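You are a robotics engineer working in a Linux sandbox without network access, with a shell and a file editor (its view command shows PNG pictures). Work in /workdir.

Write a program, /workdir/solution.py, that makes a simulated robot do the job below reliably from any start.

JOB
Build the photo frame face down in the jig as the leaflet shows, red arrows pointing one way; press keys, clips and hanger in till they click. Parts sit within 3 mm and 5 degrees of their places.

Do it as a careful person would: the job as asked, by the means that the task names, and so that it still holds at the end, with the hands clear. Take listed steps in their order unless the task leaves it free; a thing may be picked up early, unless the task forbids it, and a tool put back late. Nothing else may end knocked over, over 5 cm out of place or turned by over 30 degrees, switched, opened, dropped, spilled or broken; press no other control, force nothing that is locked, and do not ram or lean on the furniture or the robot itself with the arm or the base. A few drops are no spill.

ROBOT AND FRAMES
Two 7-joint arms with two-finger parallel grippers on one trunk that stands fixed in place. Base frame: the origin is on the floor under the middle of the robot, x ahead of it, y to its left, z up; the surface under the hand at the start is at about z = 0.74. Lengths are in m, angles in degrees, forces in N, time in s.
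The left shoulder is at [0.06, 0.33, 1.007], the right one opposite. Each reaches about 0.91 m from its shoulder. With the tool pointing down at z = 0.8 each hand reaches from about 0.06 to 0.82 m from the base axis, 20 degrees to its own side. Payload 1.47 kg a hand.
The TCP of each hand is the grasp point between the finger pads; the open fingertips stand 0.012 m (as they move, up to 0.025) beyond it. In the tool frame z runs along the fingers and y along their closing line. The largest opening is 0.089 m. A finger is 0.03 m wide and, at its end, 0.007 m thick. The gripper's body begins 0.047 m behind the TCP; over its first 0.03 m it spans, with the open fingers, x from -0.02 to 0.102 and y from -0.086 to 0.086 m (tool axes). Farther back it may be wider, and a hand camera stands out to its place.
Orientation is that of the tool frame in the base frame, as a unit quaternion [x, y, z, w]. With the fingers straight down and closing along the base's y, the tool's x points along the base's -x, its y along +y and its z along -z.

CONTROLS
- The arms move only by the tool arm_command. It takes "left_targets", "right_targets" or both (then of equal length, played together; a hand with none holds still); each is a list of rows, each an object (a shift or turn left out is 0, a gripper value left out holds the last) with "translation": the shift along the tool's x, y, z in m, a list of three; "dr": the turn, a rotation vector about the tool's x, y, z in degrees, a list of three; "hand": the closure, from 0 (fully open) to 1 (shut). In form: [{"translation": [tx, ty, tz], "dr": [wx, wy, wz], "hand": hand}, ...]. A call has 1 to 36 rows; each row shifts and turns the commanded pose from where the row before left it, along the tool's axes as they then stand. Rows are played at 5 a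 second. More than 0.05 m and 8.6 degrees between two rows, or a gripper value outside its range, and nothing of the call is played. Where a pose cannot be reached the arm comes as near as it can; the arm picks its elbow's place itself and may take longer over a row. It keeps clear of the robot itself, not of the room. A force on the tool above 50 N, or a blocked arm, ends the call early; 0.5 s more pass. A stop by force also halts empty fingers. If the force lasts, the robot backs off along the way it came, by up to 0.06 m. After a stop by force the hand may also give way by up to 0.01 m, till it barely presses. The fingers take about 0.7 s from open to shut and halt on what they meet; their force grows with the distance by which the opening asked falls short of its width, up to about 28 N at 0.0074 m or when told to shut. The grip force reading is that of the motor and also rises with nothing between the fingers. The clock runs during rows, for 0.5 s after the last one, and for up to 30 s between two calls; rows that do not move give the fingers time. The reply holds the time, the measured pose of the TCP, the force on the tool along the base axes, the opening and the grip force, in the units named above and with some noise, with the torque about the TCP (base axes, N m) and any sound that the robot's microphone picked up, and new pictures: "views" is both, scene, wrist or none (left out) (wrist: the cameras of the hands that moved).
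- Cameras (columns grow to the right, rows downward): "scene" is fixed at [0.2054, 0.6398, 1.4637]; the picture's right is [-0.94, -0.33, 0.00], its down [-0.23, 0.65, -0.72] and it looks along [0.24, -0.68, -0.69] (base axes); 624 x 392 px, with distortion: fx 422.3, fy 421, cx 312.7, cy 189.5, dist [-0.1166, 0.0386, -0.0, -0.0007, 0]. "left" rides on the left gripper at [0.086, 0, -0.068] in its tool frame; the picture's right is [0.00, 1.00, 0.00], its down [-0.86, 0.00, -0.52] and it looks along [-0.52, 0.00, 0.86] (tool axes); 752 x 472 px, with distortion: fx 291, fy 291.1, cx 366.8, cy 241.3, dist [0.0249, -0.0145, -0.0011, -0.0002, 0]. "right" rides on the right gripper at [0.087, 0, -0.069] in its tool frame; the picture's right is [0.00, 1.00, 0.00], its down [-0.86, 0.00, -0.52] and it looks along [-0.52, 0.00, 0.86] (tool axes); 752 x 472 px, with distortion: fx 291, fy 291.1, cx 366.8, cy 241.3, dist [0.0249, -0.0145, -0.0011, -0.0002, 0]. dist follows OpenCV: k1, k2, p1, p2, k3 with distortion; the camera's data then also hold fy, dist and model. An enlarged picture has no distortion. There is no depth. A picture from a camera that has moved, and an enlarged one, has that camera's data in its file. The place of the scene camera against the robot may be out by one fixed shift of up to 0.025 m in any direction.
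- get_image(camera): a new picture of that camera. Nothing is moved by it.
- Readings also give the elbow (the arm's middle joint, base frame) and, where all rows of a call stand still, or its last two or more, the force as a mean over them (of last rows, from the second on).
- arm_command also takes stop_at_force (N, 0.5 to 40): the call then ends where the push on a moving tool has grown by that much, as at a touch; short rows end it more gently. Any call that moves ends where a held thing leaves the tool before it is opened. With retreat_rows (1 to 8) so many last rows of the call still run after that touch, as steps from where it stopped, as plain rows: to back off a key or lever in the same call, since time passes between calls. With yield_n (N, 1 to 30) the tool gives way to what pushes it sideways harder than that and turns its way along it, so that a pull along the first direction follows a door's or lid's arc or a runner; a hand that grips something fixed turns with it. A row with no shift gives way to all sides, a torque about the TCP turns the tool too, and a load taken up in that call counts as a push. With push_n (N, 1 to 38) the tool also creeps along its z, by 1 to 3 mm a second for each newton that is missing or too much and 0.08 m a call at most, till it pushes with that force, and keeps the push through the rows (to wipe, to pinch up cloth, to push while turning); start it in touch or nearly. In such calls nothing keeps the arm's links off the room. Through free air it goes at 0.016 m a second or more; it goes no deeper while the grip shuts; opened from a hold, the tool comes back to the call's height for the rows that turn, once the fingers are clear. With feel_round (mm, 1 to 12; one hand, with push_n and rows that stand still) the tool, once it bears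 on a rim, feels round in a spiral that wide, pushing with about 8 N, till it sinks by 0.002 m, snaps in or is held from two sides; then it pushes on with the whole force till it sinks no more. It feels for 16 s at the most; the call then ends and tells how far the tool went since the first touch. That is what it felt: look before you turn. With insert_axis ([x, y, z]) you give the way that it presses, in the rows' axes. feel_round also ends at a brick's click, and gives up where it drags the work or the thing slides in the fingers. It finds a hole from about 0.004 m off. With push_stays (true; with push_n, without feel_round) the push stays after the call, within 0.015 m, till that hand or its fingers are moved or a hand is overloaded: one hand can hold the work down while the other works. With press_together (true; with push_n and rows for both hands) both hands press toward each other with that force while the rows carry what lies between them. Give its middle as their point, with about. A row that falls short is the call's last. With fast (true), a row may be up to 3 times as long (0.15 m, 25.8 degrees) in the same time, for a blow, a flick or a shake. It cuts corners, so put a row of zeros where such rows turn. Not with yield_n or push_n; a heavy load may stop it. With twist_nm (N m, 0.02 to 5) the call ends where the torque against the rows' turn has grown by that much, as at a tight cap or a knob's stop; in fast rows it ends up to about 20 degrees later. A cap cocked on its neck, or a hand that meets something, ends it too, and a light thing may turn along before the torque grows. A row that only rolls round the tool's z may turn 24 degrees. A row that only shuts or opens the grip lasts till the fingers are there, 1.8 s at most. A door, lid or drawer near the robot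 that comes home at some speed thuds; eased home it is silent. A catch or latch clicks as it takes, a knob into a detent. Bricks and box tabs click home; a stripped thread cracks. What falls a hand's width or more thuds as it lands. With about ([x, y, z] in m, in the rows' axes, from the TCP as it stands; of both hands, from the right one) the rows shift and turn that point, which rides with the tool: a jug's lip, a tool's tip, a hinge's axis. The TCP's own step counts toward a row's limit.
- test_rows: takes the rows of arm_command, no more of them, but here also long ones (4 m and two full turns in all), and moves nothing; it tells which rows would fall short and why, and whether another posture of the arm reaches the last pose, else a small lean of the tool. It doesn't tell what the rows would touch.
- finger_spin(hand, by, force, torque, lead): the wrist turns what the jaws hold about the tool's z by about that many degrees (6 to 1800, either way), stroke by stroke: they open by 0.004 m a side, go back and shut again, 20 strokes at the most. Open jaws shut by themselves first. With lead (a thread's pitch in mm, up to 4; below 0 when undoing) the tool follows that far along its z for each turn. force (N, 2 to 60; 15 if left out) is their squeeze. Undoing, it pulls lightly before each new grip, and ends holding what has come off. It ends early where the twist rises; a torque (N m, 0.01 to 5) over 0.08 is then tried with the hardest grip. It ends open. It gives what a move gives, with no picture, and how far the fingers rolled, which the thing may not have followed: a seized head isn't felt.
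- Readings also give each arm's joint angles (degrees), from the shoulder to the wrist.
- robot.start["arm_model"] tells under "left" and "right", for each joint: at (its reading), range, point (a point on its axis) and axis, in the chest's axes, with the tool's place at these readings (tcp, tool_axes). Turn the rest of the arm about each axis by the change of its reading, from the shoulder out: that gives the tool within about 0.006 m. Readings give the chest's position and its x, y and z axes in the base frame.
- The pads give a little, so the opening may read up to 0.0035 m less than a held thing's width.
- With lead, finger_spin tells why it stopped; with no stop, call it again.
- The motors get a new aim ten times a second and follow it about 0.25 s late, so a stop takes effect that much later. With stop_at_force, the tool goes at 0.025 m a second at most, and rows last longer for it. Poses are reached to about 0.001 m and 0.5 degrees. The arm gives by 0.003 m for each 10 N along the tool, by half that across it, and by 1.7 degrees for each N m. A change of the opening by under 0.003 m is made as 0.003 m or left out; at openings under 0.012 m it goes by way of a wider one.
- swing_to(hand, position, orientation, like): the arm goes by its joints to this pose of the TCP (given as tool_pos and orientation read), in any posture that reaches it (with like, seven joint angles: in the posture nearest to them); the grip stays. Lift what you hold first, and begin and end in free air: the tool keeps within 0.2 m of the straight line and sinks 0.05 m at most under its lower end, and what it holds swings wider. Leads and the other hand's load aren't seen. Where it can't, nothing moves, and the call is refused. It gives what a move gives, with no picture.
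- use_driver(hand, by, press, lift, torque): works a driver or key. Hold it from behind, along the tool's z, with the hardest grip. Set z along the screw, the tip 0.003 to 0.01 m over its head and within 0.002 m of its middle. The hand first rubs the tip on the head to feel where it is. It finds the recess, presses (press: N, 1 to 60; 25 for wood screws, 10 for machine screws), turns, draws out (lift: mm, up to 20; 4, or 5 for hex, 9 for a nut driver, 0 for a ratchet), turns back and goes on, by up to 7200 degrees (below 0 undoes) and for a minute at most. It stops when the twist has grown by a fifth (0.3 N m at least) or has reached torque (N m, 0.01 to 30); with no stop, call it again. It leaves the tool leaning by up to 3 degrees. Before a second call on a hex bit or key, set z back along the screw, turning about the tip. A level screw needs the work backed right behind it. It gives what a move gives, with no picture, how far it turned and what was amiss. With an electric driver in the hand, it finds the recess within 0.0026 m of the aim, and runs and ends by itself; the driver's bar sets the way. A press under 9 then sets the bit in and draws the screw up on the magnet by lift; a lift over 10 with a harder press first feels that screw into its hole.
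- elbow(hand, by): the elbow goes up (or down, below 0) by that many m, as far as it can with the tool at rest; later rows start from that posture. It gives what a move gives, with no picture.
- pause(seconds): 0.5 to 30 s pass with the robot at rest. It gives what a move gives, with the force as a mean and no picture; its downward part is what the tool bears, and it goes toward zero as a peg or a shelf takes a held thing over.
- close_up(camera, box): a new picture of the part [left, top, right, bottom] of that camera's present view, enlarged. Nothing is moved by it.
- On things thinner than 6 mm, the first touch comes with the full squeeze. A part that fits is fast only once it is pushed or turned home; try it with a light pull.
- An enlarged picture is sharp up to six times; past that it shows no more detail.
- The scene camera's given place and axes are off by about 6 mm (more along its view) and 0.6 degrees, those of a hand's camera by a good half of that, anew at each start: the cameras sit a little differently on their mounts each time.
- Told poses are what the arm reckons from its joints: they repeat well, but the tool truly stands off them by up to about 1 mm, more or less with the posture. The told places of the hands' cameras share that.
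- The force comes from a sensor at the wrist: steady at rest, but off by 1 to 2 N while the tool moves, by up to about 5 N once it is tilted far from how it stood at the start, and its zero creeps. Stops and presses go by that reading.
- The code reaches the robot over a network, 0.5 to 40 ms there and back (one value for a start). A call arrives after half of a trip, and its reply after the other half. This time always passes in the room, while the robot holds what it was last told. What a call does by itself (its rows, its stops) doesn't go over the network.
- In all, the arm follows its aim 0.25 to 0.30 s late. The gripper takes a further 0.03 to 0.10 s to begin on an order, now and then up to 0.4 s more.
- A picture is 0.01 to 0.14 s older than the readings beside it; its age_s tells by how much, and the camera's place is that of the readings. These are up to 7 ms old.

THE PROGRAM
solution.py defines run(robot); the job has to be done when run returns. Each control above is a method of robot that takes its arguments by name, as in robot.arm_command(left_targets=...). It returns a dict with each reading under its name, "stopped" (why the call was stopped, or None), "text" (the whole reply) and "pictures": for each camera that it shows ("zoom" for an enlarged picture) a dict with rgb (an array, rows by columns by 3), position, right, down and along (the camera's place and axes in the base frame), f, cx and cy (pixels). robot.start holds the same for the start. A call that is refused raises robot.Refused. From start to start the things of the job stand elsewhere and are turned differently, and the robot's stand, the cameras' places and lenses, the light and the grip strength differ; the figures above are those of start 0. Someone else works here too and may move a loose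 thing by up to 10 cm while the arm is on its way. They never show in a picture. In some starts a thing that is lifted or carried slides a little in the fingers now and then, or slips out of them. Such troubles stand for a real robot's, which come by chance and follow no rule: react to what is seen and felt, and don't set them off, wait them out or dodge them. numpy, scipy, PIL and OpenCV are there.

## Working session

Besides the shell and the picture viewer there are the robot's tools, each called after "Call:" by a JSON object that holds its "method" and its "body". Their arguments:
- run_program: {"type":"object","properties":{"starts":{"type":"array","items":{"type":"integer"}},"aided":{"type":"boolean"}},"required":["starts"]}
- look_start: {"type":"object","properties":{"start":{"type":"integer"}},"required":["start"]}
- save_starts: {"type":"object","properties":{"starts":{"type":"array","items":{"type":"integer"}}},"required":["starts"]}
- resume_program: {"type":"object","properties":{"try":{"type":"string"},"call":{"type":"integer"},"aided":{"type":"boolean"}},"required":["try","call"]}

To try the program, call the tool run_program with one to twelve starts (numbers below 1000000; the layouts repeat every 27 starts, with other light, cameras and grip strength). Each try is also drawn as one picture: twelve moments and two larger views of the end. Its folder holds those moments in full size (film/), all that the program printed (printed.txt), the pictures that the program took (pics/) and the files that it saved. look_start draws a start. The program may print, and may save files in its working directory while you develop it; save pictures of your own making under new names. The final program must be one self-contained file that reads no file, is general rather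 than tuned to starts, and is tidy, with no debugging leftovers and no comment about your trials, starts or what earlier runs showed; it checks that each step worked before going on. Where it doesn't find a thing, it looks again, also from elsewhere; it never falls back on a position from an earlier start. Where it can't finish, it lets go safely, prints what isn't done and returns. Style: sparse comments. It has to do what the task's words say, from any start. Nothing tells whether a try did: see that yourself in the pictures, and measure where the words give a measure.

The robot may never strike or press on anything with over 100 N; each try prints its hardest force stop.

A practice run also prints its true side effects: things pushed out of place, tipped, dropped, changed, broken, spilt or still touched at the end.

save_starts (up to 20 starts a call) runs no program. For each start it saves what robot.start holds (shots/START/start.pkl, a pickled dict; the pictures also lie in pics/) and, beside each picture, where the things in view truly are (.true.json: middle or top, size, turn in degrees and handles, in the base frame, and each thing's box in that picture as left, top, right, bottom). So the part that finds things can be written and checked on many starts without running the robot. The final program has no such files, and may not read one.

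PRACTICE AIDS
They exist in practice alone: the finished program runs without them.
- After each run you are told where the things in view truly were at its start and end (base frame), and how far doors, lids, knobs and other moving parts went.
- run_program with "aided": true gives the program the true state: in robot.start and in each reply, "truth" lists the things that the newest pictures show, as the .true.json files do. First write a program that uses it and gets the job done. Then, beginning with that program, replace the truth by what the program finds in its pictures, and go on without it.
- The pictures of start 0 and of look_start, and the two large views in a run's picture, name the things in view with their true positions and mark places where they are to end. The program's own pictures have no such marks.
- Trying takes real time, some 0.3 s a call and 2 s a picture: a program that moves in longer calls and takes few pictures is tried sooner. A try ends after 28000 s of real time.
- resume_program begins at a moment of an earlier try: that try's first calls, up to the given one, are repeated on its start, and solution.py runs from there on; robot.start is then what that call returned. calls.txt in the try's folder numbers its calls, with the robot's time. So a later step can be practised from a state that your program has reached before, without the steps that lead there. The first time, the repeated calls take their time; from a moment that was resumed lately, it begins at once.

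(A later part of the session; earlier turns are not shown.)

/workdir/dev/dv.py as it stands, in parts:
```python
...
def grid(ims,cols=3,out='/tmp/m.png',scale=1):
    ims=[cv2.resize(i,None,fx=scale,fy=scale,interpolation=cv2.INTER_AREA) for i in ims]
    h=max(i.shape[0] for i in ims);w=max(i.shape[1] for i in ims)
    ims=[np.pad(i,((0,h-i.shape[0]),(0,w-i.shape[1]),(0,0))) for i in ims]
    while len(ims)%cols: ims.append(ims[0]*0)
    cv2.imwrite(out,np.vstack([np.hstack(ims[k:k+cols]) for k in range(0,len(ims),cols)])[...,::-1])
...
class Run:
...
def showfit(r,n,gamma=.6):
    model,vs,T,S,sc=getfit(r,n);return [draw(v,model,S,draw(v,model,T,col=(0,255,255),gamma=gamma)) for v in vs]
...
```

```bash
cd /workdir && cat src/d_parts.py; ls runs | tail -15; cat dev/lg.py; cat dev/tap.py
```

```text
# ---------------------------------------------------------------- the kit (sizes in mm)

def at(x=0, y=0, z=0, yaw=0):
    return pose(turn(EZ, yaw), np.array([x, y, z]) * MM)


def arc(radius, centre=(0, 0), span=(0, 330), count=12):
    a = np.radians(np.linspace(*span, count))
    return np.column_stack([np.cos(a), np.sin(a)]) * radius + centre


def level(outline, z):
    return ring(np.column_stack([outline, np.full(len(outline), z)]) * MM)


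def oblong(x, y):
    return np.array([[x[0], y[0]], [x[1], y[0]], [x[1], y[1]], [x[0], y[1]]], float)


def rounded(x, y, z, radius):
    spans = np.array([x, y, z], float)
    return np.vstack([block(*(spans + np.outer(1 - keep, [radius, -radius]))) for keep in np.eye(3)])


def pin(radius, length, x=0):
    return np.vstack([prism(arc(radius, (x, 0)), 1 - length, 0), prism(arc(radius / 2, (x, 0)), -length, -1)])


def quarters(P):
    return [P * [i, j, 1] for i in (1, -1) for j in (1, -1)]


def surface(P, step):
    points = []
    for a, b, c in P[ConvexHull(P).simplices]:
        n = int(np.ceil(max(norm(b - a), norm(c - a), norm(c - b)) / step))
        u, v = np.array([(i, j) for i in range(n + 1) for j in range(n + 1 - i)]).T[:, :, None] / n
        points.append(a + u * (b - a) + v * (c - a))
    points = np.vstack(points)
    return np.vstack([P, points[np.unique(np.round(points / step), axis=0, return_index=True)[1]]])


class Grip:
    """A way to close on the points P along an axis; patch is what the pads can bear on."""

    def __init__(self, axis, P, worth=0.0):
        self.axis, self.width, self.worth = axis, np.ptp(P @ axis), worth
        self.patch = P - np.outer(P @ axis - (P @ axis).min() - self.width / 2, axis)
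        self.centre = self.patch.mean(0)


def faces(axis, x, y, z, worth=0.0):
    """The grip on those two faces of a block that lie across the axis."""
    grip = Grip(axis, block(x, y, z), worth)
    grip.patch = skin(grip.patch.round(7), max(0.001, np.ptp(grip.patch) / 60))
    return grip


class Kind:
    """A kind of part; twins are the turns that leave it looking the same."""

    def __init__(self, name, pieces, grips=(), twins=(), shade=None, edges=None, boxes=None):
        self.name, self.grips, self.shade = name, grips, shade
        self.solid = Solid(pieces, shade)
        self.model = self.solid if edges is None else Wire(np.vstack(edges), shade)
        self.rim = None if edges is None else edges[0][:, 0, :2] / MM
        self.boxes = boxes or pieces
        self.twins = [np.eye(4)] + [pose(turn(axis, 180)) for axis in twins]
        self.middle = (self.solid.points.min(0) + self.solid.points.max(0)) / 2
        self.size = np.ptp(self.solid.points, axis=0)
        self.skin = np.vstack([surface(P, 0.003 if edges else 0.001) for P in self.solid.pieces])


def rail_kind(name, half):
    def strip(y, z):
        return prism([(s * (half - 18 + v), v) for v in y for s in (1, -1)], *z)
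    along, across = np.array([[1, 1], [-1, 1]]) / np.sqrt(2)
    notch = np.array([-3.33 * along, -5.3 * along + 8.2 * across, 5.3 * along + 8.2 * across, 3.33 * along])
    end = np.vstack([(half - 30, -12), notch + (half - 15, 3), (half, 18)])
    pieces = [strip((-6, 18), (0, 20)), strip((-12, -6), (4, 20)), strip((-18, -12), (7, 12))]
    return Kind(name, pieces, [faces(EY, (31 - half, half - 31), (-12, 18), (12.5, 20))],
                edges=[level(np.vstack([end, end[::-1] * [-1, 1]]), 20), level(arc(1.9, (0, -3)), 20)],
                boxes=pieces[1:] + [strip((y, y + 8), (0, 20)) for y in (-6, 2, 10)])


def sheet_kind(name, thickness, arrow=None, holes=(), shade=None):
    edges = [oblong((-76, 76), (-51, 51))] + [arc(1.85, hole) for hole in holes]
    if arrow is not None:
        edges.append([(arrow + 8, 0), (arrow - 8, 8), (arrow - 8, -8)])
    kind = Kind(name, [block((-76, 76), (-51, 51), (0, thickness))], twins=[EZ] if arrow is None else [],
                shade=shade, edges=[level(e, thickness) for e in edges])
    kind.arrow = arrow
    return kind


def landmarks(segments):
    """Holes count threefold, as no other edge can be taken for theirs."""
    holes = segments[norm(segments[:, 0] - segments[:, 1]) < 0.0012]
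    return Wire(np.vstack([segments, holes, holes]))


LONG_RAIL, SHORT_RAIL = rail_kind("long rail", 107), rail_kind("short rail", 82)
GLASS, PHOTO = sheet_kind("glass", 2, shade="clear"), sheet_kind("photo", 2, 55)
BACK = sheet_kind("back", 3.5, 23, [(50.5, 18), (50.5, -18)])
KEY = Kind("key", [prism([(0, 2.85), (0, -2.85), (x, 4.83), (x, -4.83)], -5.85, 5.85) for x in (7.9, -7.9)],
           [faces(EX, (-7.9, 7.9), (-4.83, 4.83), (-5.85, 5.85), 0.1),
            faces(EY, (-7.9, 7.9), (-4.83, 4.83), (-5.85, 5.85))], [EX, EY, EZ], "dark")
KEY.grips[1].patch = KEY.grips[1].patch[np.abs(KEY.grips[1].patch[:, 0]) > 0.0075]
CLIP = Kind("clip", [prism(np.vstack([arc(np.array([5.35, 4.6]), (0, -1.4), (180, 360), 9),
                                      arc(np.array([4.15, 3.6]), (0, 16.6), (0, 180), 9)]), 0, 2),
                     rounded((-2.47, 2.47), (-4.9, 8.95), (1.5, 9.9), 0.5), pin(1.7, 7)],
            [faces(EX, (-2.47, 2.47), (-4.5, 8.5), (2.5, 9.5), 0.1), faces(EY, (-2, 2), (-4.9, 8.95), (2.5, 9.5)),
             faces(EY, (-0.3, 0.3), (-1.7, 1.7), (-6, -0.5), 0.1), faces(EX, (-1.7, 1.7), (-0.3, 0.3), (-6, -0.5)),
             faces(EY, (-1.5, 1.5), (-6, 20.2), (0, 2)), faces(EX, (-5.3, 5.3), (-2, 2), (0, 2), -0.3)], shade="dark")
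HANGER = Kind("hanger", [block((-23, 23), (-4.5, 4.5), (0, 0.8)), rounded((-12, 12), (-4, 4), (0.3, 6.9), 0.6),
                         pin(1.6, 3, 18), pin(1.6, 3, -18)],
              [faces(EY, (-11.5, 11.5), (-4, 4), (1.2, 6.4), 0.2), faces(EX, (-12, 12), (-3.5, 3.5), (1.2, 6.4)),
               faces(EX, (-23, 23), (-4.5, 4.5), (0, 0.8)), faces(EY, (-23, 23), (-4.5, 4.5), (0, 0.8))], [EZ], "brass")
RAILS, SHEETS, SMALL = (LONG_RAIL, SHORT_RAIL), (GLASS, PHOTO, BACK), (KEY, CLIP, HANGER)

# Places in the jig's frame (on the mat under its middle, x along its arrow), in the leaflet's order.
RAIL_PLACES = [(LONG_RAIL, at(0, -64, 10, 180)), (LONG_RAIL, at(0, 64, 10, 0)),
               (SHORT_RAIL, at(89, 0, 10, -90)), (SHORT_RAIL, at(-89, 0, 10, 90))]
KEY_PLACES = [(KEY, at(92 * i, 67 * j, 24, -45 * i * j)) for i in (1, -1) for j in (-1, 1)]
SHEET_PLACES = [(GLASS, at(z=22)), (PHOTO, at(z=24)), (BACK, at(z=26))]
CLIP_PLACES = [(CLIP, T @ at(0, -3, 20, 180)) for _, T in RAIL_PLACES]
HANGER_PLACES = [(HANGER, at(50.5, 0, 29.5, 90))]
FRAME_EDGES = landmarks(np.vstack([apply(T, kind.model.segments) for kind, T in RAIL_PLACES]))
BACK_MARKS = landmarks(apply(SHEET_PLACES[2][1], BACK.model.segments[4:]))

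JIG_BLOCKS = quarters(block((107.35, 117.4), (50.3, 92.4), (10, 22))) + quarters(block((75.3, 107.4), (82.35, 92.4), (10, 22)))
JIG_EDGES = Wire(np.vstack(quarters(np.array([
    [[110.4, 50.3, 22], [110.4, 82, 22]], [[117.4, 50.3, 22], [117.4, 92.4, 22]], [[107.35, 50.3, 19], [107.35, 82, 19]],
    [[110.4, 50.3, 22], [117.4, 50.3, 22]], [[75.3, 85.4, 22], [107, 85.4, 22]], [[75.3, 92.4, 22], [117.4, 92.4, 22]],
    [[75.3, 82.35, 19], [107, 82.35, 19]], [[75.3, 85.4, 22], [75.3, 92.4, 22]]]) * MM)))
MAT = (-180, 150), (-430, 430)
JIG_PLATE = (-132, 132), (-97, 97)
HOLDERS = [((-164, -116), (-319, -135.5)), ((-152, -128), (-410, -350))]
RESTS = {GLASS: at(85, -215, 25, 90), PHOTO: at(-45, -215, 25, 90), BACK: at(25, -370, 25, 0)}
GROUND = [block((-700, 900), (-1500, 1500), (-200, -8.5)), block(*MAT, (-50, 0))]
BARS = [apply(T, block((25 * s, 34.5 * s), (-21.5, 21.5), (-27, 0))) for T in RESTS.values() for s in (1, -1)]
FIXTURES = ([block(*JIG_PLATE, (-20, 10))] + JIG_BLOCKS + [block(*holder, (-20, 10)) for holder in HOLDERS]
            + quarters(block((132, 143), (70, 108), (-20, 10))) + quarters(block((105, 143), (97, 108), (-20, 10))) + BARS)
STORES = {kind: np.array([x, y, 5]) * MM for kind, (x, y) in {
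    LONG_RAIL: (0, 270), SHORT_RAIL: (0, 270), KEY: (-100, 250), GLASS: (85, -215), PHOTO: (-45, -215),
    BACK: (25, -370), CLIP: (-110, -230), HANGER: (-110, -350)}.items()}
025_start95
026_start95
027_start95
028_start111
028_start113
028_start115
028_start116
028_start117
028_start118
028_start119
028_start120
028_start121
028_start122
028_start123
028_start129
import sys,glob,re
f=sorted(glob.glob(f'/workdir/runs/{sys.argv[1]}/log.txt'))[-1];a,b=(int(x) for x in sys.argv[2:4]) if len(sys.argv)>2 else (0,1e9);n=0;last=None
for l in open(f):
    m=re.search(r'# ?(\d+)',l)
    if m: n=int(m[1])
    m=re.match(r'\s*fit\d+ [a-z ]+(\[[^]]*\])',l)
    if m and m[1]==last: continue
    last=m and m[1]
    if a<=n<=b and not re.search(r'swing_to \[\].*\d $|^ *> inspect_small|> feel_down|[lr] \[(13|22|30|38|1)\] .*[0-9] *$|< direct_g|< handover|fence|calib|\[3?\.?5\].*[0-9] *$|< inspect_flat|> press|< seat_sheet True|heard: snap *$|> gather|< gather|> direct_g|> handover_g|< put.*True|< press True',l):
        l=re.sub(r'stopped in row (\d+) \(\w+ hand\): (the force on the tool changed by as much as was asked)?',r'STOP\1 ',l)
        print(re.sub(r'(?<=\S) +',' ',l.rstrip()).replace('[ ','[')[:210])
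import pickle,time,traceback,builtins
np.set_printoptions(precision=2,suppress=True,linewidth=200)
LOG=open('log.txt','w');DATA=[];TRUE={};FITS=[];B=[None];CAP=[3800];DEPTH=[0];T0=time.time()
def log(*a): print(' '*DEPTH[0]+' '.join(map(str,a)),file=LOG,flush=True)
def print(*a,**k):
    builtins.print(*a,**k)
    if 'file' not in k: log('!!!',*a)
NAMES={'key':'bow tie key','clip':'back clip','hanger':'toothed brass hanger','long rail':'long frame rail','short rail':'short frame rail','glass':'small glass pane','photo':'mounted photo','back':'photo back'}
class Tap:
    n=0;pics=0;t=0;push=None
    def __init__(s,r): s.r=r
    def __getattr__(s,k):
        f=getattr(s.r,k)
        if k in('start','Refused'): return f
        def g(**a):
            if Tap.t>CAP[0]: raise RuntimeError('practice time cap')
            o=f(**a);Tap.n+=1;Tap.t=o.get('time',Tap.t)
            if k in('get_image','close_up'): Tap.pics+=1;TRUE[Tap.pics-1]=o.get('truth')
            t=[l for l in o['text'].split('\n') if not any(l.startswith(k) for k in('left_','right_','chest','time','left joints','right joints','stops so far'))]
            h='left' if 'left_targets' in a or a.get('hand')=='left' else 'right'
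            if Tap.push is not None: Tap.push.append(o[h+'_wrist_force'])
            x={q:a[q] for q in('stop_at_force','push_n','feel_round') if q in a}
            if k=='swing_to' or (x or t) and k=='arm_command' or k=='pause' and any('heard' in l for l in t):
                log('#',Tap.n,h[0],k if k!='arm_command' else '',list(x.values()),np.array(o[h+'_tool_pos'])*1000,o[h+'_wrist_force'],o[h+'_finger_gap'],'|'.join(t).split('; the commanded')[0][:230])
            return o
        return g
_vo=Arm.view_of
def view_of(self,pic):
    v=_vo(self,pic);v.index=Tap.pics-1;v.arm=self.name;v.call=Tap.n
    DATA.append(dict(index=v.index,arm=self.name,call=Tap.n,C=v.C,tool=v.tool,gap=self.gap,other=(self.other.T,self.other.gap),room={str(k):b for k,b in self.room.named.items()},pic={k:pic.get(k) for k in('f','fy','cx','cy','dist') if pic.get(k) is not None}))
    return v
Arm.view_of=view_of
def rel(P): return (apply(inv(B[0].J),P)*1000).round() if B[0] and B[0].J is not None else P
def terr(kind,T):
    l=[t for t in TRUE.get(Tap.pics-1) or [] if t['name']==NAMES[kind.name]]
    if not l: return ''
    t=min(l,key=lambda t:norm(apply(T,kind.middle)-t['centre']))
    return f"err {((apply(T,kind.middle)-t['centre'])*1000).round(1)} tilt {np.degrees(np.arccos(np.clip(T[2,2],-1,1))):.0f}/{t['tilt']} yaw {heading(T[:,0]):.0f}/{t['yaw']}"
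def show(x):
    if isinstance(x,(Arm,Kind)): return x.name
    if isinstance(x,Part): return f"<{x.kind.name} {rel(x.centre)} up {x.T[2,:3]} {terr(x.kind,x.T)}>"
    if isinstance(x,Grasp): return f"<G {x.arm.name} w{x.width*1000:.1f} {x.worth:.2f} z{x.G[:3,2]} in{inv(x.G)[:3,3]*1000}>"
    if isinstance(x,Pinch): return f"<pinch {x.inward} {x.pitch} {x.flip} {x.edge*1000}>"
    if isinstance(x,View): return f"v{x.index}"
    if isinstance(x,np.ndarray): return str(rel(x)) if x.shape==(3,) else f"T{(x[:3,3]*1000).round()}" if x.shape==(4,4) else ''
    if isinstance(x,dict): return str(len(x))
    if isinstance(x,(list,tuple)): return '['+' '.join(map(show,x))+']'
    return f'{x:.4g}' if isinstance(x,float) else str(x)
def trace(cls,*names):
    for name in names:
        def w(self,*a,_f=getattr(cls,name),_n=name,**k):
            log(f'> {_n} #{Tap.n}',*map(show,a));DEPTH[0]+=1;t=time.process_time()
            try: r=_f(self,*a,**k)
            finally: DEPTH[0]-=1
            if r is not None or time.process_time()-t>3: log(f'< {_n}',show(r),f'{time.process_time()-t:.1f}s')
            return r
        setattr(cls,name,w)
_refit=refit
def refit(model,views,T,sigma,P,frame=None,*a,**k):
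    S,sc=_refit(model,views,T,sigma,P,frame,*a,**k);kind=next((k for k in RAILS+SHEETS+SMALL if k.model is model or getattr(model,"pieces",0) is k.solid.pieces or isinstance(model,Solid) and np.array_equal(model.points,k.solid.points)),None);F=np.eye(3) if frame is None else frame[:3,:3]
    FITS.append((kind.name if kind else model.segments,[v.index for v in views],[{str(k):b for k,b in v.blockers.named.items()} for v in views],T,S,sc))
    if len(FITS)<2 or FITS[-2][1]!=FITS[-1][1] or sc>.6: log(f'fit{len(FITS)-1}',kind.name if kind else 'marks',show(views),f'{sc:.2f}',(apply(S@inv(T),P)-P)@F*1000,np.degrees(logm(S@inv(T)))@F,terr(kind,S) if kind else '')
    return S,sc
trace(Builder,*[n for n in 'locate inspect_small inspect_flat gather pick hand_over set_down direct_grasp handover_grasps put_rail put_small press_key draw_key plan_pinch take_sheet put_sheet lay_down seat_sheet sweep_rail misplaced'.split() if hasattr(Builder,n)])
trace(Arm,'calibrate')
_wg=Arm.wiggle
def wiggle(self,*a):
    p=self.T[:3,3];_wg(self,*a);log('wiggle',(self.T[:3,3]-p)*1000,self.force)
Arm.wiggle=wiggle
_ph=Arm.push_home
def push_home(self,*a):
    Tap.push=[];p=self.T[:3,3];r=_ph(self,*a);l=max(Tap.push,key=lambda f:f[2],default=None);Tap.push=None;log('push',r,l,(self.T[:3,3]-p)*1000,self.force);return r
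Arm.push_home=push_home
_shut=Builder.shut_on
def shut_on(self,arm,*a):
    try: _shut(self,arm,*a)
    finally: log('shut',arm.gap,arm.force)
Builder.shut_on=shut_on
_peck=Builder.peck
def peck(self,arm,T,entry):
    self.PT=T;self.PL=[]
    try: r=_peck(self,arm,T,entry)
    finally: log('pecks',arm.held.name,arm.name,len(self.PL),*self.PL)
    return r
Builder.peck=peck
_dab=Builder.dab
def dab(self,arm,*a):
    r=_dab(self,arm,*a);self.PL.append(((arm.T-self.PT)[:3,3]*1000).round(1));return r
Builder.dab=dab
_fh=Builder.feel_heights
def feel_heights(self,*a,**k):
    r=_fh(self,*a,**k);log('heights',self.active.name,r*1000,'lean %.0f'%np.degrees(np.arccos(-self.active.T[2,2])));return r
Builder.feel_heights=feel_heights
_init=Builder.__init__
def init(self,r): _init(self,r);B[0]=self
Builder.__init__=init
def dump(extra=None): pickle.dump((extra,DATA,TRUE),open('d.pkl','wb'));pickle.dump(FITS,open('f.pkl','wb'))
_run=run
def run(robot):
    for n in('left','right'):
        if n not in robot.start['pictures']: robot.start['pictures'][n]=Tap(robot).get_image(camera=n)['pictures'][n]
    try: _run(Tap(robot))
    except Exception: log(traceback.format_exc());builtins.print(traceback.format_exc()[-500:])
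    finally: dump(B[0].J);print(f'calls {Tap.n} pics {Tap.pics} t {Tap.t:.0f} cpu {time.process_time():.0f} real {time.time()-T0:.0f}')
```

```bash
cd /workdir && cp -r src src_ctx7 && grep -n '!!!' runs/028_start113/log.txt | head -30; python3 dev/lg.py 028_start113 0 100000 | grep -n 'key' | head -60
```

```text
62:!!! Looking again: the short rail is not where it was.
258:!!! Looking again: the key was the wrong way up.
275:!!! Looking again: the fingers met something on their way.
286:!!! Looking again: the fingers met something on their way.
297:!!! Looking again: the fingers met something on their way.
308:!!! Looking again: the fingers met something on their way.
319:!!! Looking again: the fingers met something on their way.
330:!!! Looking again: the fingers met something on their way.
341:!!! Looking again: the fingers met something on their way.
352:!!! Looking again: the fingers met something on their way.
363:!!! Looking again: the fingers met something on their way.
374:!!! Looking again: the fingers met something on their way.
385:!!! Looking again: the fingers met something on their way.
386:!!! Stopped: too many attempts failed.
387:!!! Not done: key 1, key 2, key 3, key 4, glass, photo, back, clip 1, clip 2, clip 3, clip 4, hanger.
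388:!!! calls 854 pics 151 t 1606 cpu 286 real 1668
43: < inspect_small <key [-190. 98. -3.] up [0.01 -1. -0.01] err [-1. 0.1 -0.3] tilt 90/90 yaw -74/106.0> 2.2s
44: < inspect_small <key [-166. 53. 7.] up [-0. -0.01 1. ] err [-0.7 0.7 -0.5] tilt 1/0 yaw -104/-59.0> 2.1s
45: < inspect_small <key [-104. 249. 7.] up [-0.01 -0.01 1. ] err [-0.6 0.3 -0.3] tilt 0/0 yaw -75/150.0> 2.2s
46: < inspect_small <key [18. 426. 6.] up [0. 0. 1.] err [-0.6 0.2 -0.6] tilt 0/0 yaw -154/-109.0> 2.5s
47:> pick #266 <key [-166. 53. 7.] up [-0. -0.01 1. ] err [-0.7 0.7 -0.5] tilt 1/0 yaw -104/-59.0> <G left w9.7 1.71 z[0. 0. -1.] in[5. 0. 24.99]>
48: fit48 key [v57 v58] 0.94 [-0.07 -0.58 0.44] [-1.17 -0.31 -0.11] err [-0.8 0.1 -0. ] tilt 1/0 yaw -104/-59.0
52: fit56 key [v61] 0.88 [0.65 -0.14 -0.04] [0.46 0.67 0.16] err [-0.5 -0.1 -1.1] tilt 1/0 yaw 44/90.0
54: pecks key left 1 [-0.2 -0.6 5.6]
62:> pick #317 <key [-104. 249. 7.] up [-0.01 -0.01 1. ] err [-0.6 0.3 -0.3] tilt 0/0 yaw -75/150.0> <G left w9.7 1.91 z[0. 0. -1.] in[5. 0. 24.99]>
63: fit57 key [v62 v63] 0.96 [0.02 -0.37 0.03] [-1.04 -0.72 -0.32] err [-0.6 -0.1 -0.3] tilt 1/0 yaw -75/150.0
67: fit65 key [v66] 0.87 [0.77 0.09 -0.05] [-0.8 0.02 -0.41] err [-0.1 -0.6 -0.3] tilt 0/1 yaw -44/180.0
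69: pecks key left 1 [0.3 -0.4 4.9]
77:> pick #366 <key [18. 426. 6.] up [-0. -0. 1.] err [-0.6 0.2 -0.6] tilt 0/0 yaw 26/-109.0> <G left w9.7 1.84 z[0. 0. -1.] in[5. 0. 24.99]>
78: fit66 key [v67 v68] 0.94 [0.18 -0.52 0.07] [0.41 -0.63 0.02] err [-0.4 -0.3 -0.6] tilt 1/0 yaw 26/-109.0
82: fit74 key [v71] 0.86 [0.03 0.07 -0.02] [-0.67 0.69 -0.28] err [-0.7 -0.5 0.1] tilt 0/1 yaw -44/-180.0
87: pecks key left 2 [0.8 0. 11.6] [-0.1 -0.5 6. ]
95:> pick #425 <key [-190. 98. -3.] up [0.01 -1. -0.01] err [-1. 0.1 -0.3] tilt 90/90 yaw -74/106.0> <G left w15.8 0.75 z[0. 1. 0.01] in[18. 0. 20.79]>
96: fit75 key [v72 v73] 0.96 [0.17 -0.14 0.18] [0.39 -1.73 0.35] err [-0.8 -0. -0.2] tilt 89/90 yaw -74/106.0
99: fit76 key [v74 v75] 0.91 [0.18 -0.81 -0.32] [-0.05 -1.84 -0.79] err [0.3 -1.1 0.3] tilt 47/133 yaw -180/-35.0
103: fit84 key [v78] 0.79 [0.26 -0.03 -0.01] [0.35 -0.88 -0.16] err [-0.4 -0.6 0.6] tilt 1/179 yaw 45/180.0
107: pecks key right 1 [-0.2 0.3 12.3]
115:> draw_key #492 T[-92. 67. 24.]
124:!!! Looking again: the key was the wrong way up.
125: < inspect_small <key [-13. -117. 5.] up [-0. -1. 0.01] err [0.3 0. -0.1] tilt 90/90 yaw -134/46.0> 1.6s
128:> pick #594 <key [-13. -117. 5.] up [-0. 1. -0.01] err [0.3 0. -0.1] tilt 90/90 yaw -134/46.0> <G right w15.8 0.65 z[0. -1. 0.01] in[18. 0. 20.78]>
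129: fit99 key [v99 v100] 0.85 [0.09 -0.54 -0.15] [1.29 1.96 -0. ] err [0.4 -0.5 -0.2] tilt 88/90 yaw -134/46.0
132:< inspect_small <key [-14. -117. 5.] up [-0. -1. 0.] err [0.1 -0.3 -0.1] tilt 90/90 yaw -134/46.0> 1.6s
133:> pick #620 <key [-14. -117. 5.] up [0. -1. -0.] err [0.1 -0.3 -0.1] tilt 90/90 yaw 46/46.0> <G right w15.8 0.55 z[0. 1. 0.] in[-18. 0. 20.77]>
134: fit100 key [v104 v105] 0.79 [0.22 -0.07 1.15] [-0.12 0.64 0.03] err [0.3 -0.3 1.1] tilt 90/90 yaw 46/46.0
137:< inspect_small <key [-14. -116. 5.] up [0.01 -1. -0.04] err [0.1 0.2 -0.2] tilt 92/90 yaw 46/46.0> 15.7s
138:> pick #645 <key [-14. -116. 5.] up [-0.01 1. -0.04] err [0.1 0.2 -0.2] tilt 92/90 yaw -134/46.0> <G right w15.8 0.13 z[0. -1. 0.04] in[18. 0. 21.47]>
139: fit101 key [v109 v110] 0.90 [-0.01 -0.38 1.11] [-1.43 -0.69 -0.05] err [0. -0.2 0.9] tilt 94/90 yaw -134/46.0
142:< inspect_small <key [-14. -117. 5.] up [-0. -1. 0.01] err [0.2 -0.1 -0.3] tilt 90/90 yaw -134/46.0> 15.5s
143:> pick #668 <key [-14. -117. 5.] up [0. -1. -0.01] err [0.2 -0.1 -0.3] tilt 90/90 yaw 46/46.0> <G right w15.8 0.06 z[0. 1. 0.01] in[-18. 0. 20.78]>
144: fit102 key [v114 v115] 0.74 [-0.13 0.07 1.06] [-0.28 0.91 0.17] err [0.1 -0. 0.7] tilt 90/90 yaw 46/46.0
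147:< inspect_small <key [-14. -116. 5.] up [0.01 -1. -0.04] err [0.1 0.3 -0.2] tilt 92/90 yaw 46/46.0> 16.3s
148:> pick #693 <key [-14. -116. 5.] up [-0.01 1. -0.04] err [0.1 0.3 -0.2] tilt 92/90 yaw -134/46.0> <G right w15.8 -0.37 z[0. -1. 0.04] in[18. 0. 21.48]>
149: fit103 key [v119 v120] 0.83 [0.43 -0.74 -0.16] [0.54 1.86 -0.27] err [0.5 -0.4 -0.4] tilt 91/90 yaw -135/46.0
152:< inspect_small <key [-14. -117. 5.] up [-0. -1. 0.01] err [0.2 -0.2 -0.4] tilt 90/90 yaw -134/46.0> 15.9s
153:> pick #719 <key [-14. -117. 5.] up [0. -1. -0.01] err [0.2 -0.2 -0.4] tilt 90/90 yaw 46/46.0> <G right w15.8 -0.44 z[0. 1. 0.01] in[-18. 0. 20.79]>
154: fit104 key [v124 v125] 0.70 [-0.03 0.03 1.3 ] [-0.28 0.69 0.06] err [0.2 -0.1 0.9] tilt 90/90 yaw 46/46.0
157:< inspect_small <key [-14. -117. 6.] up [-0.01 -1. 0.05] err [-0.1 0.1 0.2] tilt 87/90 yaw -134/46.0> 15.7s
158:> pick #741 <key [-14. -117. 6.] up [-0.01 1. -0.05] err [-0.1 0.1 0.2] tilt 93/90 yaw -134/46.0> <G right w15.8 -0.89 z[0. -1. 0.05] in[18. 0. 22.1]>
159: fit105 key [v129 v130] 0.83 [0.2 -0.41 0.52] [0.37 1.76 -0.34] err [0.1 -0.3 0.7] tilt 91/90 yaw -135/46.0
162:< inspect_small <key [-14. -117. 5.] up [-0.01 -1. 0. ] err [0.1 -0.1 -0.2] tilt 90/90 yaw -134/46.0> 16.1s
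163:> pick #765 <key [-14. -117. 5.] up [0.01 -1. -0. ] err [0.1 -0.1 -0.2] tilt 90/90 yaw 46/46.0> <G right w15.8 -0.95 z[0. 1. 0.] in[-18. 0. 20.77]>
164: fit106 key [v134 v135] 0.65 [-0.02 0.4 0.54] [-0.58 0.58 0.06] err [0.1 0.3 0.4] tilt 90/90 yaw 46/46.0
167:< inspect_small <key [-14. -116. 5.] up [0.01 -1. -0.04] err [0. 0.3 -0.1] tilt 92/90 yaw 46/46.0> 16.3s
168:> pick #787 <key [-14. -116. 5.] up [-0.01 1. -0.04] err [0. 0.3 -0.1] tilt 92/90 yaw -134/46.0> <G right w15.8 -1.37 z[0. -1. 0.04] in[18. 0. 21.48]>
169: fit107 key [v139 v140] 0.89 [0.18 -0.57 0.21] [-1.04 -0.03 -0.19] err [0.2 -0.3 0.1] tilt 93/90 yaw -135/46.0
172:< inspect_small <key [-13. -117. 5.] up [-0.01 -1. 0.02] err [0.3 -0.1 -0.4] tilt 89/90 yaw -134/46.0> 17.5s
173:> pick #813 <key [-13. -117. 5.] up [0.01 -1. -0.02] err [0.3 -0.1 -0.4] tilt 91/90 yaw 46/46.0> <G right w15.8 -1.44 z[0. 1. 0.02] in[-18. 0. 20.82]>
174: fit108 key [v144 v145] 0.64 [-0.22 -0.08 1.24] [-0.52 0.87 -0. ] err [0.1 -0.2 0.9] tilt 91/90 yaw 46/46.0
177:< inspect_small <key [-14. -117. 5.] up [0.01 -1. -0.05] err [-0.1 0.1 -0.1] tilt 93/90 yaw 45/46.0> 15.6s
178:> pick #838 <key [-14. -117. 5.] up [-0.01 1. -0.05] err [-0.1 0.1 -0.1] tilt 93/90 yaw -135/46.0> <G right w15.8 -1.89 z[0. -1. 0.05] in[18. 0. 22.1]>
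179: fit109 key [v149 v150] 0.88 [0.32 -0.62 0.42] [-0.85 0. -0.05] err [0.3 -0.5 0.3] tilt 93/90 yaw -135/46.0
183:!!! Not done: key 1, key 2, key 3, key 4, glass, photo, back, clip 1, clip 2, clip 3, clip 4, hanger.
```

```bash
cd /workdir; for r in 116 119 121; do echo == $r; grep -n -B7 -A6 '!!! Looking again: the clip is not seen' runs/028_start$r/log.txt | cut -c1-220; done; cat dev/dv.py
```

```text
== 116
461-< handover_grasps [<G right w3.4 0.95 z[0.99 0.   0.11] in[17.23  0.   21.24]> <G left w4.9 1.93 z[ 0.  0. -1.] in[ 8.    0.   27.41]> T[ 488. -134.  845.]] 0.4s
462-> pick #1016 <clip [-173.  -27.    5.] up [-0.96 -0.08 -0.28] err [-0.   0.3 -0.6] tilt 106/106 yaw -151/28.0> <G right w3.4 0.95 z[0.99 0.   0.11] in[17.23  0.   21.24]>
463- fit154 clip [v130 v131] 0.83 [-0.37  0.14 -2.13] [-1.88  1.31  0.58] err [-0.4  0.4 -2.7] tilt 108/106 yaw -147/28.0
464- # 1025 r  [3.5] [ 259.6 -166.1  777.4] [0.3, -0.3, 0.5] 0.0088 stopped in row 12 (right hand): the force on the tool changed by as much as was asked
465- shut 0.0032 [ 0.3  0.1 -0.1]
466-> hand_over #1029 <G right w3.4 0.95 z[0.99 0.   0.11] in[17.23  0.   21.24]> <G left w4.9 1.93 z[ 0.  0. -1.] in[ 8.    0.   27.41]> T[ 488. -134.  845.]
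467- fit155 clip [v132 v133] 0.38 [-0.52 -0.19 -0.2 ] [-0.44 -0.31 -1.04] err [-0.3  2.1 -1.2] tilt 48/47 yaw 91/-87.0
468:!!! Looking again: the clip is not seen in the right hand.
469-> set_down #1037 right
470- # 1041 r  [2.5] [400.8 -10.4 775.5] [-0.5, -0.2, 0.1] 0.0032 stopped in row 19 (right hand): the force on the tool changed by as much as was asked
471-> inspect_small #1044 [-49. 142.   5.] dark
472-< inspect_small <clip [-52. 140.   5.] up [-0.96 -0.07 -0.28] err [ 0.   0.2 -0.7] tilt 106/106 yaw -72/109.0> 1.5s
473-> gather #1055 clip 4 [-49. 142.   5.]
474-> direct_grasp #1055 <clip [-160.   64.    5.] up [-0.96 -0.08 -0.28] err [ 0.5 -0.5 -0.8] tilt 106/106 yaw 166/-15.0> T[  0. -61.  30.] [<<run_path>.Grip object at 0x7f01dd624510> <<run_path>.Grip object at 0x7f01dd
== 119
543-< handover_grasps [<G right w3.4 0.76 z[-1.    0.   -0.06] in[17.24  0.   20.23]> <G left w4.9 2.00 z[ 0.  0. -1.] in[ 4.    0.   27.41]> T[484. -34. 844.]] 0.5s
544-> pick #1101 <clip [  73. -461.   -4.] up [ 0.96 -0.07 -0.28] err [  70.7 -406.8  -36.5] tilt 106/0 yaw -124/180.0> <G right w3.4 0.76 z[-1.    0.   -0.06] in[17.24  0.   20.23]>
545- fit350 clip [v158 v159] 0.87 [ 0.28  1.91 -2.33] [ 1.04 -0.32  0.3 ] err [ 0.   1.1 -3.8] tilt 107/106 yaw -123/56.0
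546- # 1113 r  [3.5] [ 575.7 -482.6  768.9] [-0.3, -0.2, 1.3] 0.0081 stopped in row 12 (right hand): the force on the tool changed by as much as was asked
547- shut 0.0031 [-0.3 -0.8  1.1]
548-> hand_over #1116 <G right w3.4 0.76 z[-1.    0.   -0.06] in[17.24  0.   20.23]> <G left w4.9 2.00 z[ 0.  0. -1.] in[ 4.    0.   27.41]> T[484. -34. 844.]
549- fit351 clip [v160 v161] 0.33 [0.33 0.99 0.16] [-1.47  0.03 -2.  ] err [ 1.9  0.1 -3. ] tilt 43/42 yaw -87/89.0
550:!!! Looking again: the clip is not seen in the right hand.
551-> set_down #1124 right
552- # 1128 r  [2.5] [418.9  90.9 773.8] [-0.3, 0.0, 0.9] 0.0031 
553-> inspect_small #1131 [-71. 142.   5.] dark
554-< inspect_small <clip [-70. 145.   5.] up [ 0.96 -0.08 -0.27] err [ 0.  -0.8 -0.6] tilt 106/106 yaw 72/-105.0> 1.6s
555-> gather #1142 clip 1 [-71. 143.   5.]
556-> direct_grasp #1142 <clip [-70. 145.   5.] up [ 0.96 -0.08 -0.27] err [ 0.  -0.8 -0.6] tilt 106/106 yaw 72/-105.0> T[-86.  -0.  30.] [<<run_path>.Grip object at 0x7fedc46f4510> <<run_path>.Grip object at 0x7fedc49b5
== 121
467-< handover_grasps [<G right w3.4 0.59 z[0.96 0.   0.28] in[18.12  0.   20.92]> <G left w4.9 1.47 z[ 0.   -0.17 -0.98] in[ 5.07  0.   29.45]> T[601.  14. 849.]] 0.4s
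468-> pick #976 <clip [ -71. -318.    6.] up [-0.96 -0.07 -0.27] err [ 1.1 -0.1 -0.3] tilt 106/106 yaw 97/-83.0> <G right w3.4 0.59 z[0.96 0.   0.28] in[18.12  0.   20.92]>
469- fit155 clip [v134 v135] 0.98 [-0.1  0.2 -0.4] [ 1.04 -0.22 -0.14] err [ 1.   0.1 -0.7] tilt 107/106 yaw 95/-83.0
470- # 987 r  [3.5] [ 572.5 -280.4  775.5] [-1.5, 0.5, -0.8] 0.01 
471- shut 0.0033 [-1.3  0.5 -0.5]
472-> hand_over #991 <G right w3.4 0.59 z[0.96 0.   0.28] in[18.12  0.   20.92]> <G left w4.9 1.47 z[ 0.   -0.17 -0.98] in[ 5.07  0.   29.45]> T[601.  14. 849.]
473- fit156 clip [v136 v137] 0.36 [ 0.37  0.23 -0.09] [-1.08 -0.27  0.96] err [ 0.9  0.4 -3.3] tilt 53/53 yaw 94/-70.0
474:!!! Looking again: the clip is not seen in the right hand.
475-> set_down #1001 right
476- # 1006 r  [2.5] [510.1 175.8 776.9] [-1.3, 0.5, -0.4] 0.0033 stopped in row 18 (right hand): the force on the tool changed by as much as was asked
477-> inspect_small #1009 [-139.  177.    5.] dark
478-< inspect_small <clip [-143.  177.    5.] up [-0.96 -0.07 -0.28] err [ 0.4 -0.6 -0.5] tilt 106/106 yaw -75/105.0> 1.7s
479-> gather #1020 clip 2 [-140.  179.    6.]
480-> direct_grasp #1020 <clip [-143.  177.    5.] up [-0.96 -0.07 -0.28] err [ 0.4 -0.6 -0.5] tilt 106/106 yaw -75/105.0> T[86. -0. 30.] [<<run_path>.Grip object at 0x7f9e24110510> <<run_path>.Grip object at 0x7f9e243bd
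import sys,pickle;sys.path.insert(0,'/workdir/dev')
from lib import *
from scipy.optimize import least_squares
np.set_printoptions(precision=2,suppress=True,linewidth=200)
def mk(d):
    v=View.__new__(View);v.blockers=None;v.__dict__.update(d);return v
def load(run):
    J,D=pickle.load(open(f'/workdir/runs/{run}/d.pkl','rb'));return J,[mk(d) for d in D]
def grid(ims,cols=3,out='/tmp/m.png',scale=1):
    ims=[cv2.resize(i,None,fx=scale,fy=scale,interpolation=cv2.INTER_AREA) for i in ims]
    h=max(i.shape[0] for i in ims);w=max(i.shape[1] for i in ims)
    ims=[np.pad(i,((0,h-i.shape[0]),(0,w-i.shape[1]),(0,0))) for i in ims]
    while len(ims)%cols: ims.append(ims[0]*0)
    cv2.imwrite(out,np.vstack([np.hstack(ims[k:k+cols]) for k in range(0,len(ims),cols)])[...,::-1])
def draw(v,model=None,T=None,im=None,col=(255,0,0),gamma=1):
    im=((v.rgb/255.)**gamma*255).astype('u1') if im is None else im
    if model is not None:
        for u in visible_outline(model,v,T)[1]: cv2.circle(im,tuple((u*8).round().astype(int)),8,col,-1,cv2.LINE_AA,3)
    return im
def rect(v,O,a,b,ra,rb,ppm,tick=5,gamma=.8):
    A,B=np.meshgrid(np.arange(ra[0],ra[1],1/ppm),np.arange(rb[0],rb[1],1/ppm))
    im=sample(v.rgb,v.project(O+(A[...,None]*np.array(a)+B[...,None]*np.array(b))*MM));im=((im/255.)**gamma*255).astype('u1')
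    o=im.copy()
    for t in range(int(np.ceil(ra[0]/tick))*tick,int(ra[1]),tick):
        x=int(round((t-ra[0])*ppm));cv2.line(o,(x,0),(x,2000),(0,255,255),1)
    for t in range(int(np.ceil(rb[0]/tick))*tick,int(rb[1]),tick):
        x=int(round((t-rb[0])*ppm));cv2.line(o,(0,x),(2000,x),(0,255,255),1)
    im=cv2.addWeighted(im,.75,o,.25,0)
    for t in range(int(np.ceil(ra[0]/tick/2))*tick*2,int(ra[1]),tick*2): cv2.putText(im,str(t),(int((t-ra[0])*ppm)+1,11),0,.4,(255,0,0),1)
    for t in range(int(np.ceil(rb[0]/tick/2))*tick*2,int(rb[1]),tick*2): cv2.putText(im,str(t),(0,int((t-rb[0])*ppm)-1),0,.4,(255,0,0),1)
    return im
def se3(x): return pose(expm(np.radians(x[3:6])),np.array(x[:3])*MM)
def pfit(make,x0,views,solid,reaches=(25,15,8,5,3,2),shade=None,prior=.3):
    x0=np.array(x0,float);n0=len(x0);x=np.r_[x0,np.zeros(2*len(views))]
    for reach in reaches:
        G=make(x[:n0]);W=np.vstack(G) if solid else np.reshape(G,(-1,3));O=[]
        for k,v in enumerate(views):
            sh=v.C[:3,:2]@x[n0+2*k:n0+2*k+2]*MM;uv=v.project(W+sh)
            if solid:
                E=[];o=0;H=[]
                for P in G:
                    h=cv2.convexHull(uv[o:o+len(P)].astype('f4'),returnPoints=False)[:,0]+o;o+=len(P);E+=list(zip(h,np.roll(h,-1)));H.append(uv[h])
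                E=np.array(E)
            else: E=np.arange(len(W)).reshape(-1,2)
            l=norm(uv[E[:,1]]-uv[E[:,0]])+1e-9;e=np.cumsum(l);at=np.arange(2,e[-1],5);j=np.searchsorted(e,at);s=(1-(e[j]-at)/l[j])[:,None]
            a,b=E[j].T;d=unit(uv[b]-uv[a]);n=np.c_[d[:,1],-d[:,0]];u=v.project(W[a]+s*(W[b]-W[a])+sh);ok=v.shows(u)
            if solid:
                for h in H:
                    d=np.roll(h,-1,0)-h;N=np.c_[d[:,1],-d[:,0]];ok&=((u+1.5*n)@N.T-np.sum(h*N,1)).max(1)>0
            if not ok.any(): continue
            o,st=find_edges(v,u[ok],n[ok],reach,shade);O.append((k,v,a[ok],b[ok],s[ok],u[ok]+o[:,None]*n[ok],n[ok],st))
        def f(x):
            G=make(x[:n0]);W=np.vstack(G) if solid else np.reshape(G,(-1,3))
            return np.concatenate([np.sum((v.project(W[a]+s*(W[b]-W[a])+v.C[:3,:2]@x[n0+2*k:n0+2*k+2]*MM)-o)*n,1)*st for k,v,a,b,s,o,n,st in O]+[np.tile(x[n0:]*1.0,60),(x[:n0]-x0)*prior])
        r=least_squares(f,x,loss='cauchy',f_scale=max(reach/4,.6),max_nfev=15);x=r.x
    print('med',np.median(abs(r.fun)).round(2),'shifts',abs(x[n0:]).max().round(2));return x[:n0]
import glob
class Run:
    def __init__(s,name):
        s.dir=glob.glob(f'/workdir/runs/{name}')[-1];s.name=s.dir.split('/')[-1];s.extra,s.D,s.true=pickle.load(open(s.dir+'/d.pkl','rb'))
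        s.files=sorted((f for f in glob.glob(s.dir+'/pics/*.png') if '/000_' not in f),key=lambda f:int(f.split('/')[-1].split('_')[0]))
    def view(s,i):
        d=s.D[i];v=View(dict(d['pic'],rgb=cv2.imread(s.files[d['index']])[...,::-1]),d['C'],d['tool'],d['gap'])
        class A: pass
        a=A();a.room=Boxes();a.room.named=d['room'];a.gap=d['gap'];a.other=A();a.other.T,a.other.gap=d['other'];v.d=d;a.held=None
        a.blockers=lambda:a.room.without().put('hand',a.other.T,hand_blocks(a.other.gap))
        return Arm.hide_robot(a,v)
    def tagged(s,tag): return [i for i,d in enumerate(s.D) if d.get('tag')==tag]
def runs(pat): return [Run(f.split('/')[-1]) for f in sorted(glob.glob('/workdir/runs/'+pat))]
KINDS={k.name:k for k in RAILS+SHEETS+SMALL}
def getfit(r,n):
    if not hasattr(r,'F'): r.F=pickle.load(open(r.dir+'/f.pkl','rb'));r.byi={d['index']:i for i,d in enumerate(r.D)}
    m,vi,bl,T,S,sc=r.F[n];model=KINDS[m].model if isinstance(m,str) else Wire(m);vs=[r.view(r.byi[i]) for i in vi]
    for v,b in zip(vs,bl): v.blockers=Boxes();v.blockers.named=b
    return model,vs,T,S,sc
def showfit(r,n,gamma=.6):
    model,vs,T,S,sc=getfit(r,n);return [draw(v,model,S,draw(v,model,T,col=(0,255,255),gamma=gamma)) for v in vs]
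class FakeRobot:
    class Refused(Exception): pass
    def __init__(s,n=0): s.start=pickle.load(open(f'/workdir/shots/{n}/start.pkl','rb'))
def bench(n,J=None):
    b=Builder(FakeRobot(n))
    for a in b.arms:
        T=pose(downward(-a.side*60),[0.3,a.side*0.5,TABLE_TOP+.28]);a.q=a.postures(T)[0];a.T=a.aim=T
    if J is not None:
        b.J=J;b.jig_by={a:J for a in b.arms};b.fence(J@at(200,0,-7));b.use(b.arms[0]);b.located=True
    return b
def jig_of(n):
    from truth import truth
    g=[t for t in truth(n) if t['name']=='small glass pane'][0]['centre'];return pose(None,[g[0]-.085,g[1]+.215,.7485])
def kinematic():
    def follow(s,path,gap=None,**k):
        q=s.rehearse(s.q,[s.aim]+list(path))
        if q is None: raise NoWay('sim short')
        s.q=q;s.T=s.aim=path[-1]
        if gap is not None: s.gap=gap
    Arm.follow=lambda s,path,gap=None,step=0,**k:follow(s,path,gap)
    Arm.rest=lambda s,*a:None
    def swing_to(r,hand,position,like,orientation):
        return {hand+'_tool_pos':position,hand+'_orientation':orientation,hand+'_joint angles':like,hand+'_wrist_force':[0,0,0],hand+'_wrist_torque':[0,0,0],hand+'_finger_gap':r.arms[hand].gap,'stopped':None}
    FakeRobot.swing_to=swing_to;Arm.share=Arm.read
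def kbench(n):
    kinematic();b=bench(n,jig_of(n));b.arms[0].robot.arms={a.name:a for a in b.arms};return b
```

```bash
cd /workdir && cat > dev/t2.py <<'E'
from dv import *
ims=[]
for n,f in ((116,(154,155)),(119,(350,351)),(121,(155,156))):
    r=Run(f'028_start{n}')
    for k in f: ims+=showfit(r,k)
grid([i[40:-40,150:-150] for i in ims],4,scale=.9)
E
python3 dev/t2.py; cat src/b_vision.py | sed -n 120,254p
```

```text
        rims = []
        for P in self.pieces:
            uv = view.project(apply(T, P))
            k = cv2.convexHull(uv.astype(np.float32), returnPoints=False)[:, 0]
            rims.append((P[k], uv[k]))
        X, n = along_segments(view, T, np.vstack([P for P, _ in rims]),
                              np.vstack([np.roll(P, -1, 0) for P, _ in rims]), spacing)
        beyond = view.project(apply(T, X)) + 1.5 * n
        free = np.ones(len(X), bool)
        for _, uv in rims:
            d = np.roll(uv, -1, 0) - uv
            normals = np.column_stack([d[:, 1], -d[:, 0]])
            free &= (beyond @ normals.T - np.sum(uv * normals, 1)).max(1) > 0
        return X[free], n[free]


def ring(points):
    points = np.asarray(points, float)
    return np.stack([points, np.roll(points, -1, 0)], 1)


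def prism(outline, low, high):
    """All in mm."""
    return np.array([[x, y, z] for x, y in outline for z in (low, high)]) * MM


def block(x, y, z):
    return prism(itertools.product(x, y), *z)


def ramp(v, low, high):
    return np.clip((v - low) / (high - low), 0, 1)


def brassiness(rgb):
    r, g, b = np.moveaxis(np.asarray(rgb, np.float32) + 4, -1, 0)
    return ramp((g - b) / g, 0.35, 0.55) * ramp(g / r, 0.69, 0.76) * ramp(r / g, 0.93, 1.03)


def find_edges(view, uv, n, reach, shade):
    """Offset along each normal of the likeliest edge, and how distinct it is (0 to 1)."""
    steps = np.arange(-int(np.ceil(reach)) - 3, int(np.ceil(reach)) + 4)
    line = uv[:, None] + steps[None, :, None] * n[:, None]
    side = np.column_stack([-n[:, 1], n[:, 0]])[:, None]
    colour = np.mean([sample(view.smooth, line + k * side) for k in (range(-9, 10, 3) if shade == "clear" else (-1.5, 0, 1.5))], 0)
    slope = norm(colour[:, 2:] - colour[:, :-2])
    inner, outer = colour[:, :-6], colour[:, 6:]
    before, mid, after = slope[:, 1:-3], slope[:, 2:-2], slope[:, 3:-1]
    contrast = (mid - 2.5) / (norm(colour[:, 3:-3]) + 40)
    if shade == "clear":
        contrast = 2.5 * (mid - 1.5) / (norm(colour[:, 3:-3]) + 40)
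    elif shade == "dark":
        contrast = contrast * (0.25 + 0.75 * ramp(outer.max(2) / (inner.max(2) + 1), 0.85, 1.05))
        contrast = contrast * (1 - 0.8 * ramp(np.ptp(inner, axis=2), 22, 50))
    elif shade == "brass":
        contrast = contrast * (1 - 0.7 * brassiness(outer)) * (0.4 + 0.6 * brassiness(inner))
    strength = np.clip(contrast, 0, None) / (np.abs(contrast) + 0.04) * ((mid >= before) & (mid >= after))
    k = np.argmax(strength * (1 - 0.35 * (steps[3:-3] / (reach + 1)) ** 2), 1)
    i = np.arange(len(k))
    bend = np.minimum(before[i, k] - 2 * mid[i, k] + after[i, k], -1e-6)
    return steps[3:-3][k] + np.clip((before[i, k] - after[i, k]) / (2 * bend), -0.5, 0.5), strength[i, k]


def visible_outline(model, view, T, spacing=5):
    X, n = model.outline(view, T, spacing)
    P = apply(T, X)
    uv = view.project(P)
    seen = ((uv > 4) & (uv < np.array(view.rgb.shape[1::-1]) - 5)).all(1)
    if view.blockers is not None and seen.any():
        seen[seen] = ~view.blockers.hide(view.eye, P[seen])
    return P[seen], uv[seen], n[seen]


def support(model, views, T, within=1.5):
    """Share of the model's outline that lies on edges of the pictures."""
    hits = []
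    for view, pose_in_view in zip(views, T if isinstance(T, list) else [T] * len(views)):
        _, uv, n = visible_outline(model, view, pose_in_view)
        if len(uv):
            offset, strength = find_edges(view, uv, n, within + 1, model.shade)
            hits.append(ramp(strength, 0.1, 0.45) * (1 - ramp(np.abs(offset), within, within + 1.5)))
    return sum(h.sum() for h in hits) / max(sum(len(h) for h in hits), 20)


def solve_within(A, b, low, high):
    """Solve the normal equations, holding at its bound each unknown that would pass it."""
    x, free = np.zeros(len(b)), np.ones(len(b), bool)
    while True:
        x[free] = np.linalg.solve(A[free][:, free], b[free] - A[free][:, ~free] @ x[~free])
        within = np.clip(x, low, high)
        worst = np.argmax(np.abs(x - within) / (high - low))
        if x[worst] == within[worst]:
            return x
        x[worst], free[worst] = within[worst], False


def fit(model, views, T, sigma, reaches=(8, 5, 3, 2, 2), frame=None, slack=0.2, within=1.5):
    """Move the pose T until the model lies on the pictures' edges; gives pose and support.

    sigma tells how far T may be off (twice that at most): mm along, then degrees about the axes of frame.
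    slack is how far (mm) each picture's camera may be off against the others.
    """
    start, T = T, T.copy()
    F = np.eye(3) if frame is None else frame[:3, :3]
    loose = slack if len(views) > 1 else 1e-4
    sigma = np.r_[np.array(sigma[:3]) * MM, np.radians(sigma[3:]), [loose * MM] * (2 * len(views))]
    prior, limit = sigma ** -2, np.r_[2 * sigma[:6], 8 * sigma[6:]]
    shifts = np.zeros((len(views), 2))
    for reach in reaches:
        off = np.r_[(T[:3, 3] - start[:3, 3]) @ F, logm(T[:3, :3] @ start[:3, :3].T) @ F, shifts.ravel()]
        rows, offsets, weights = [], [], []
        for k, view in enumerate(views):
            P, uv, n = visible_outline(model, view, shifted(T, view.C[:3, :2] @ shifts[k]))
            if not len(P):
                continue
            offset, strength = find_edges(view, uv, n, reach, model.shade)
            d = view.local(P)
            g = np.column_stack([n, -np.sum(n * d[:, :2], 1) / d[:, 2]]) * view.f / d[:, 2:]
            J = np.zeros((len(P), len(prior)))
            J[:, 6 + 2 * k:8 + 2 * k] = g[:, :2]
            g = g @ view.C[:3, :3].T
            J[:, :3], J[:, 3:6] = g @ F, np.cross(P - T[:3, 3], g) @ F
            rows.append(J)
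            offsets.append(offset)
            weights.append(strength ** 2)
        if not rows:
            return start, 0.0
        J, r, strength = np.vstack(rows), np.concatenate(offsets), np.concatenate(weights)
        x = np.zeros(len(prior))
        for scale in (reach, reach / 2, reach / 3, reach / 4):
            w = strength / (1 + ((r - J @ x) / max(scale, 0.7)) ** 2) ** 1.5 / max(1, reach / 3)
            x = solve_within((J.T * w) @ J + np.diag(prior), J.T @ (w * r) - prior * off, -limit - off, limit - off)
        T = pose(expm(F @ x[3:6]) @ T[:3, :3], T[:3, 3] + F @ x[:3])
        shifts += x[6:].reshape(-1, 2)
    return T, support(model, views, [shifted(T, v.C[:3, :2] @ s) for v, s in zip(views, shifts)], within)
```

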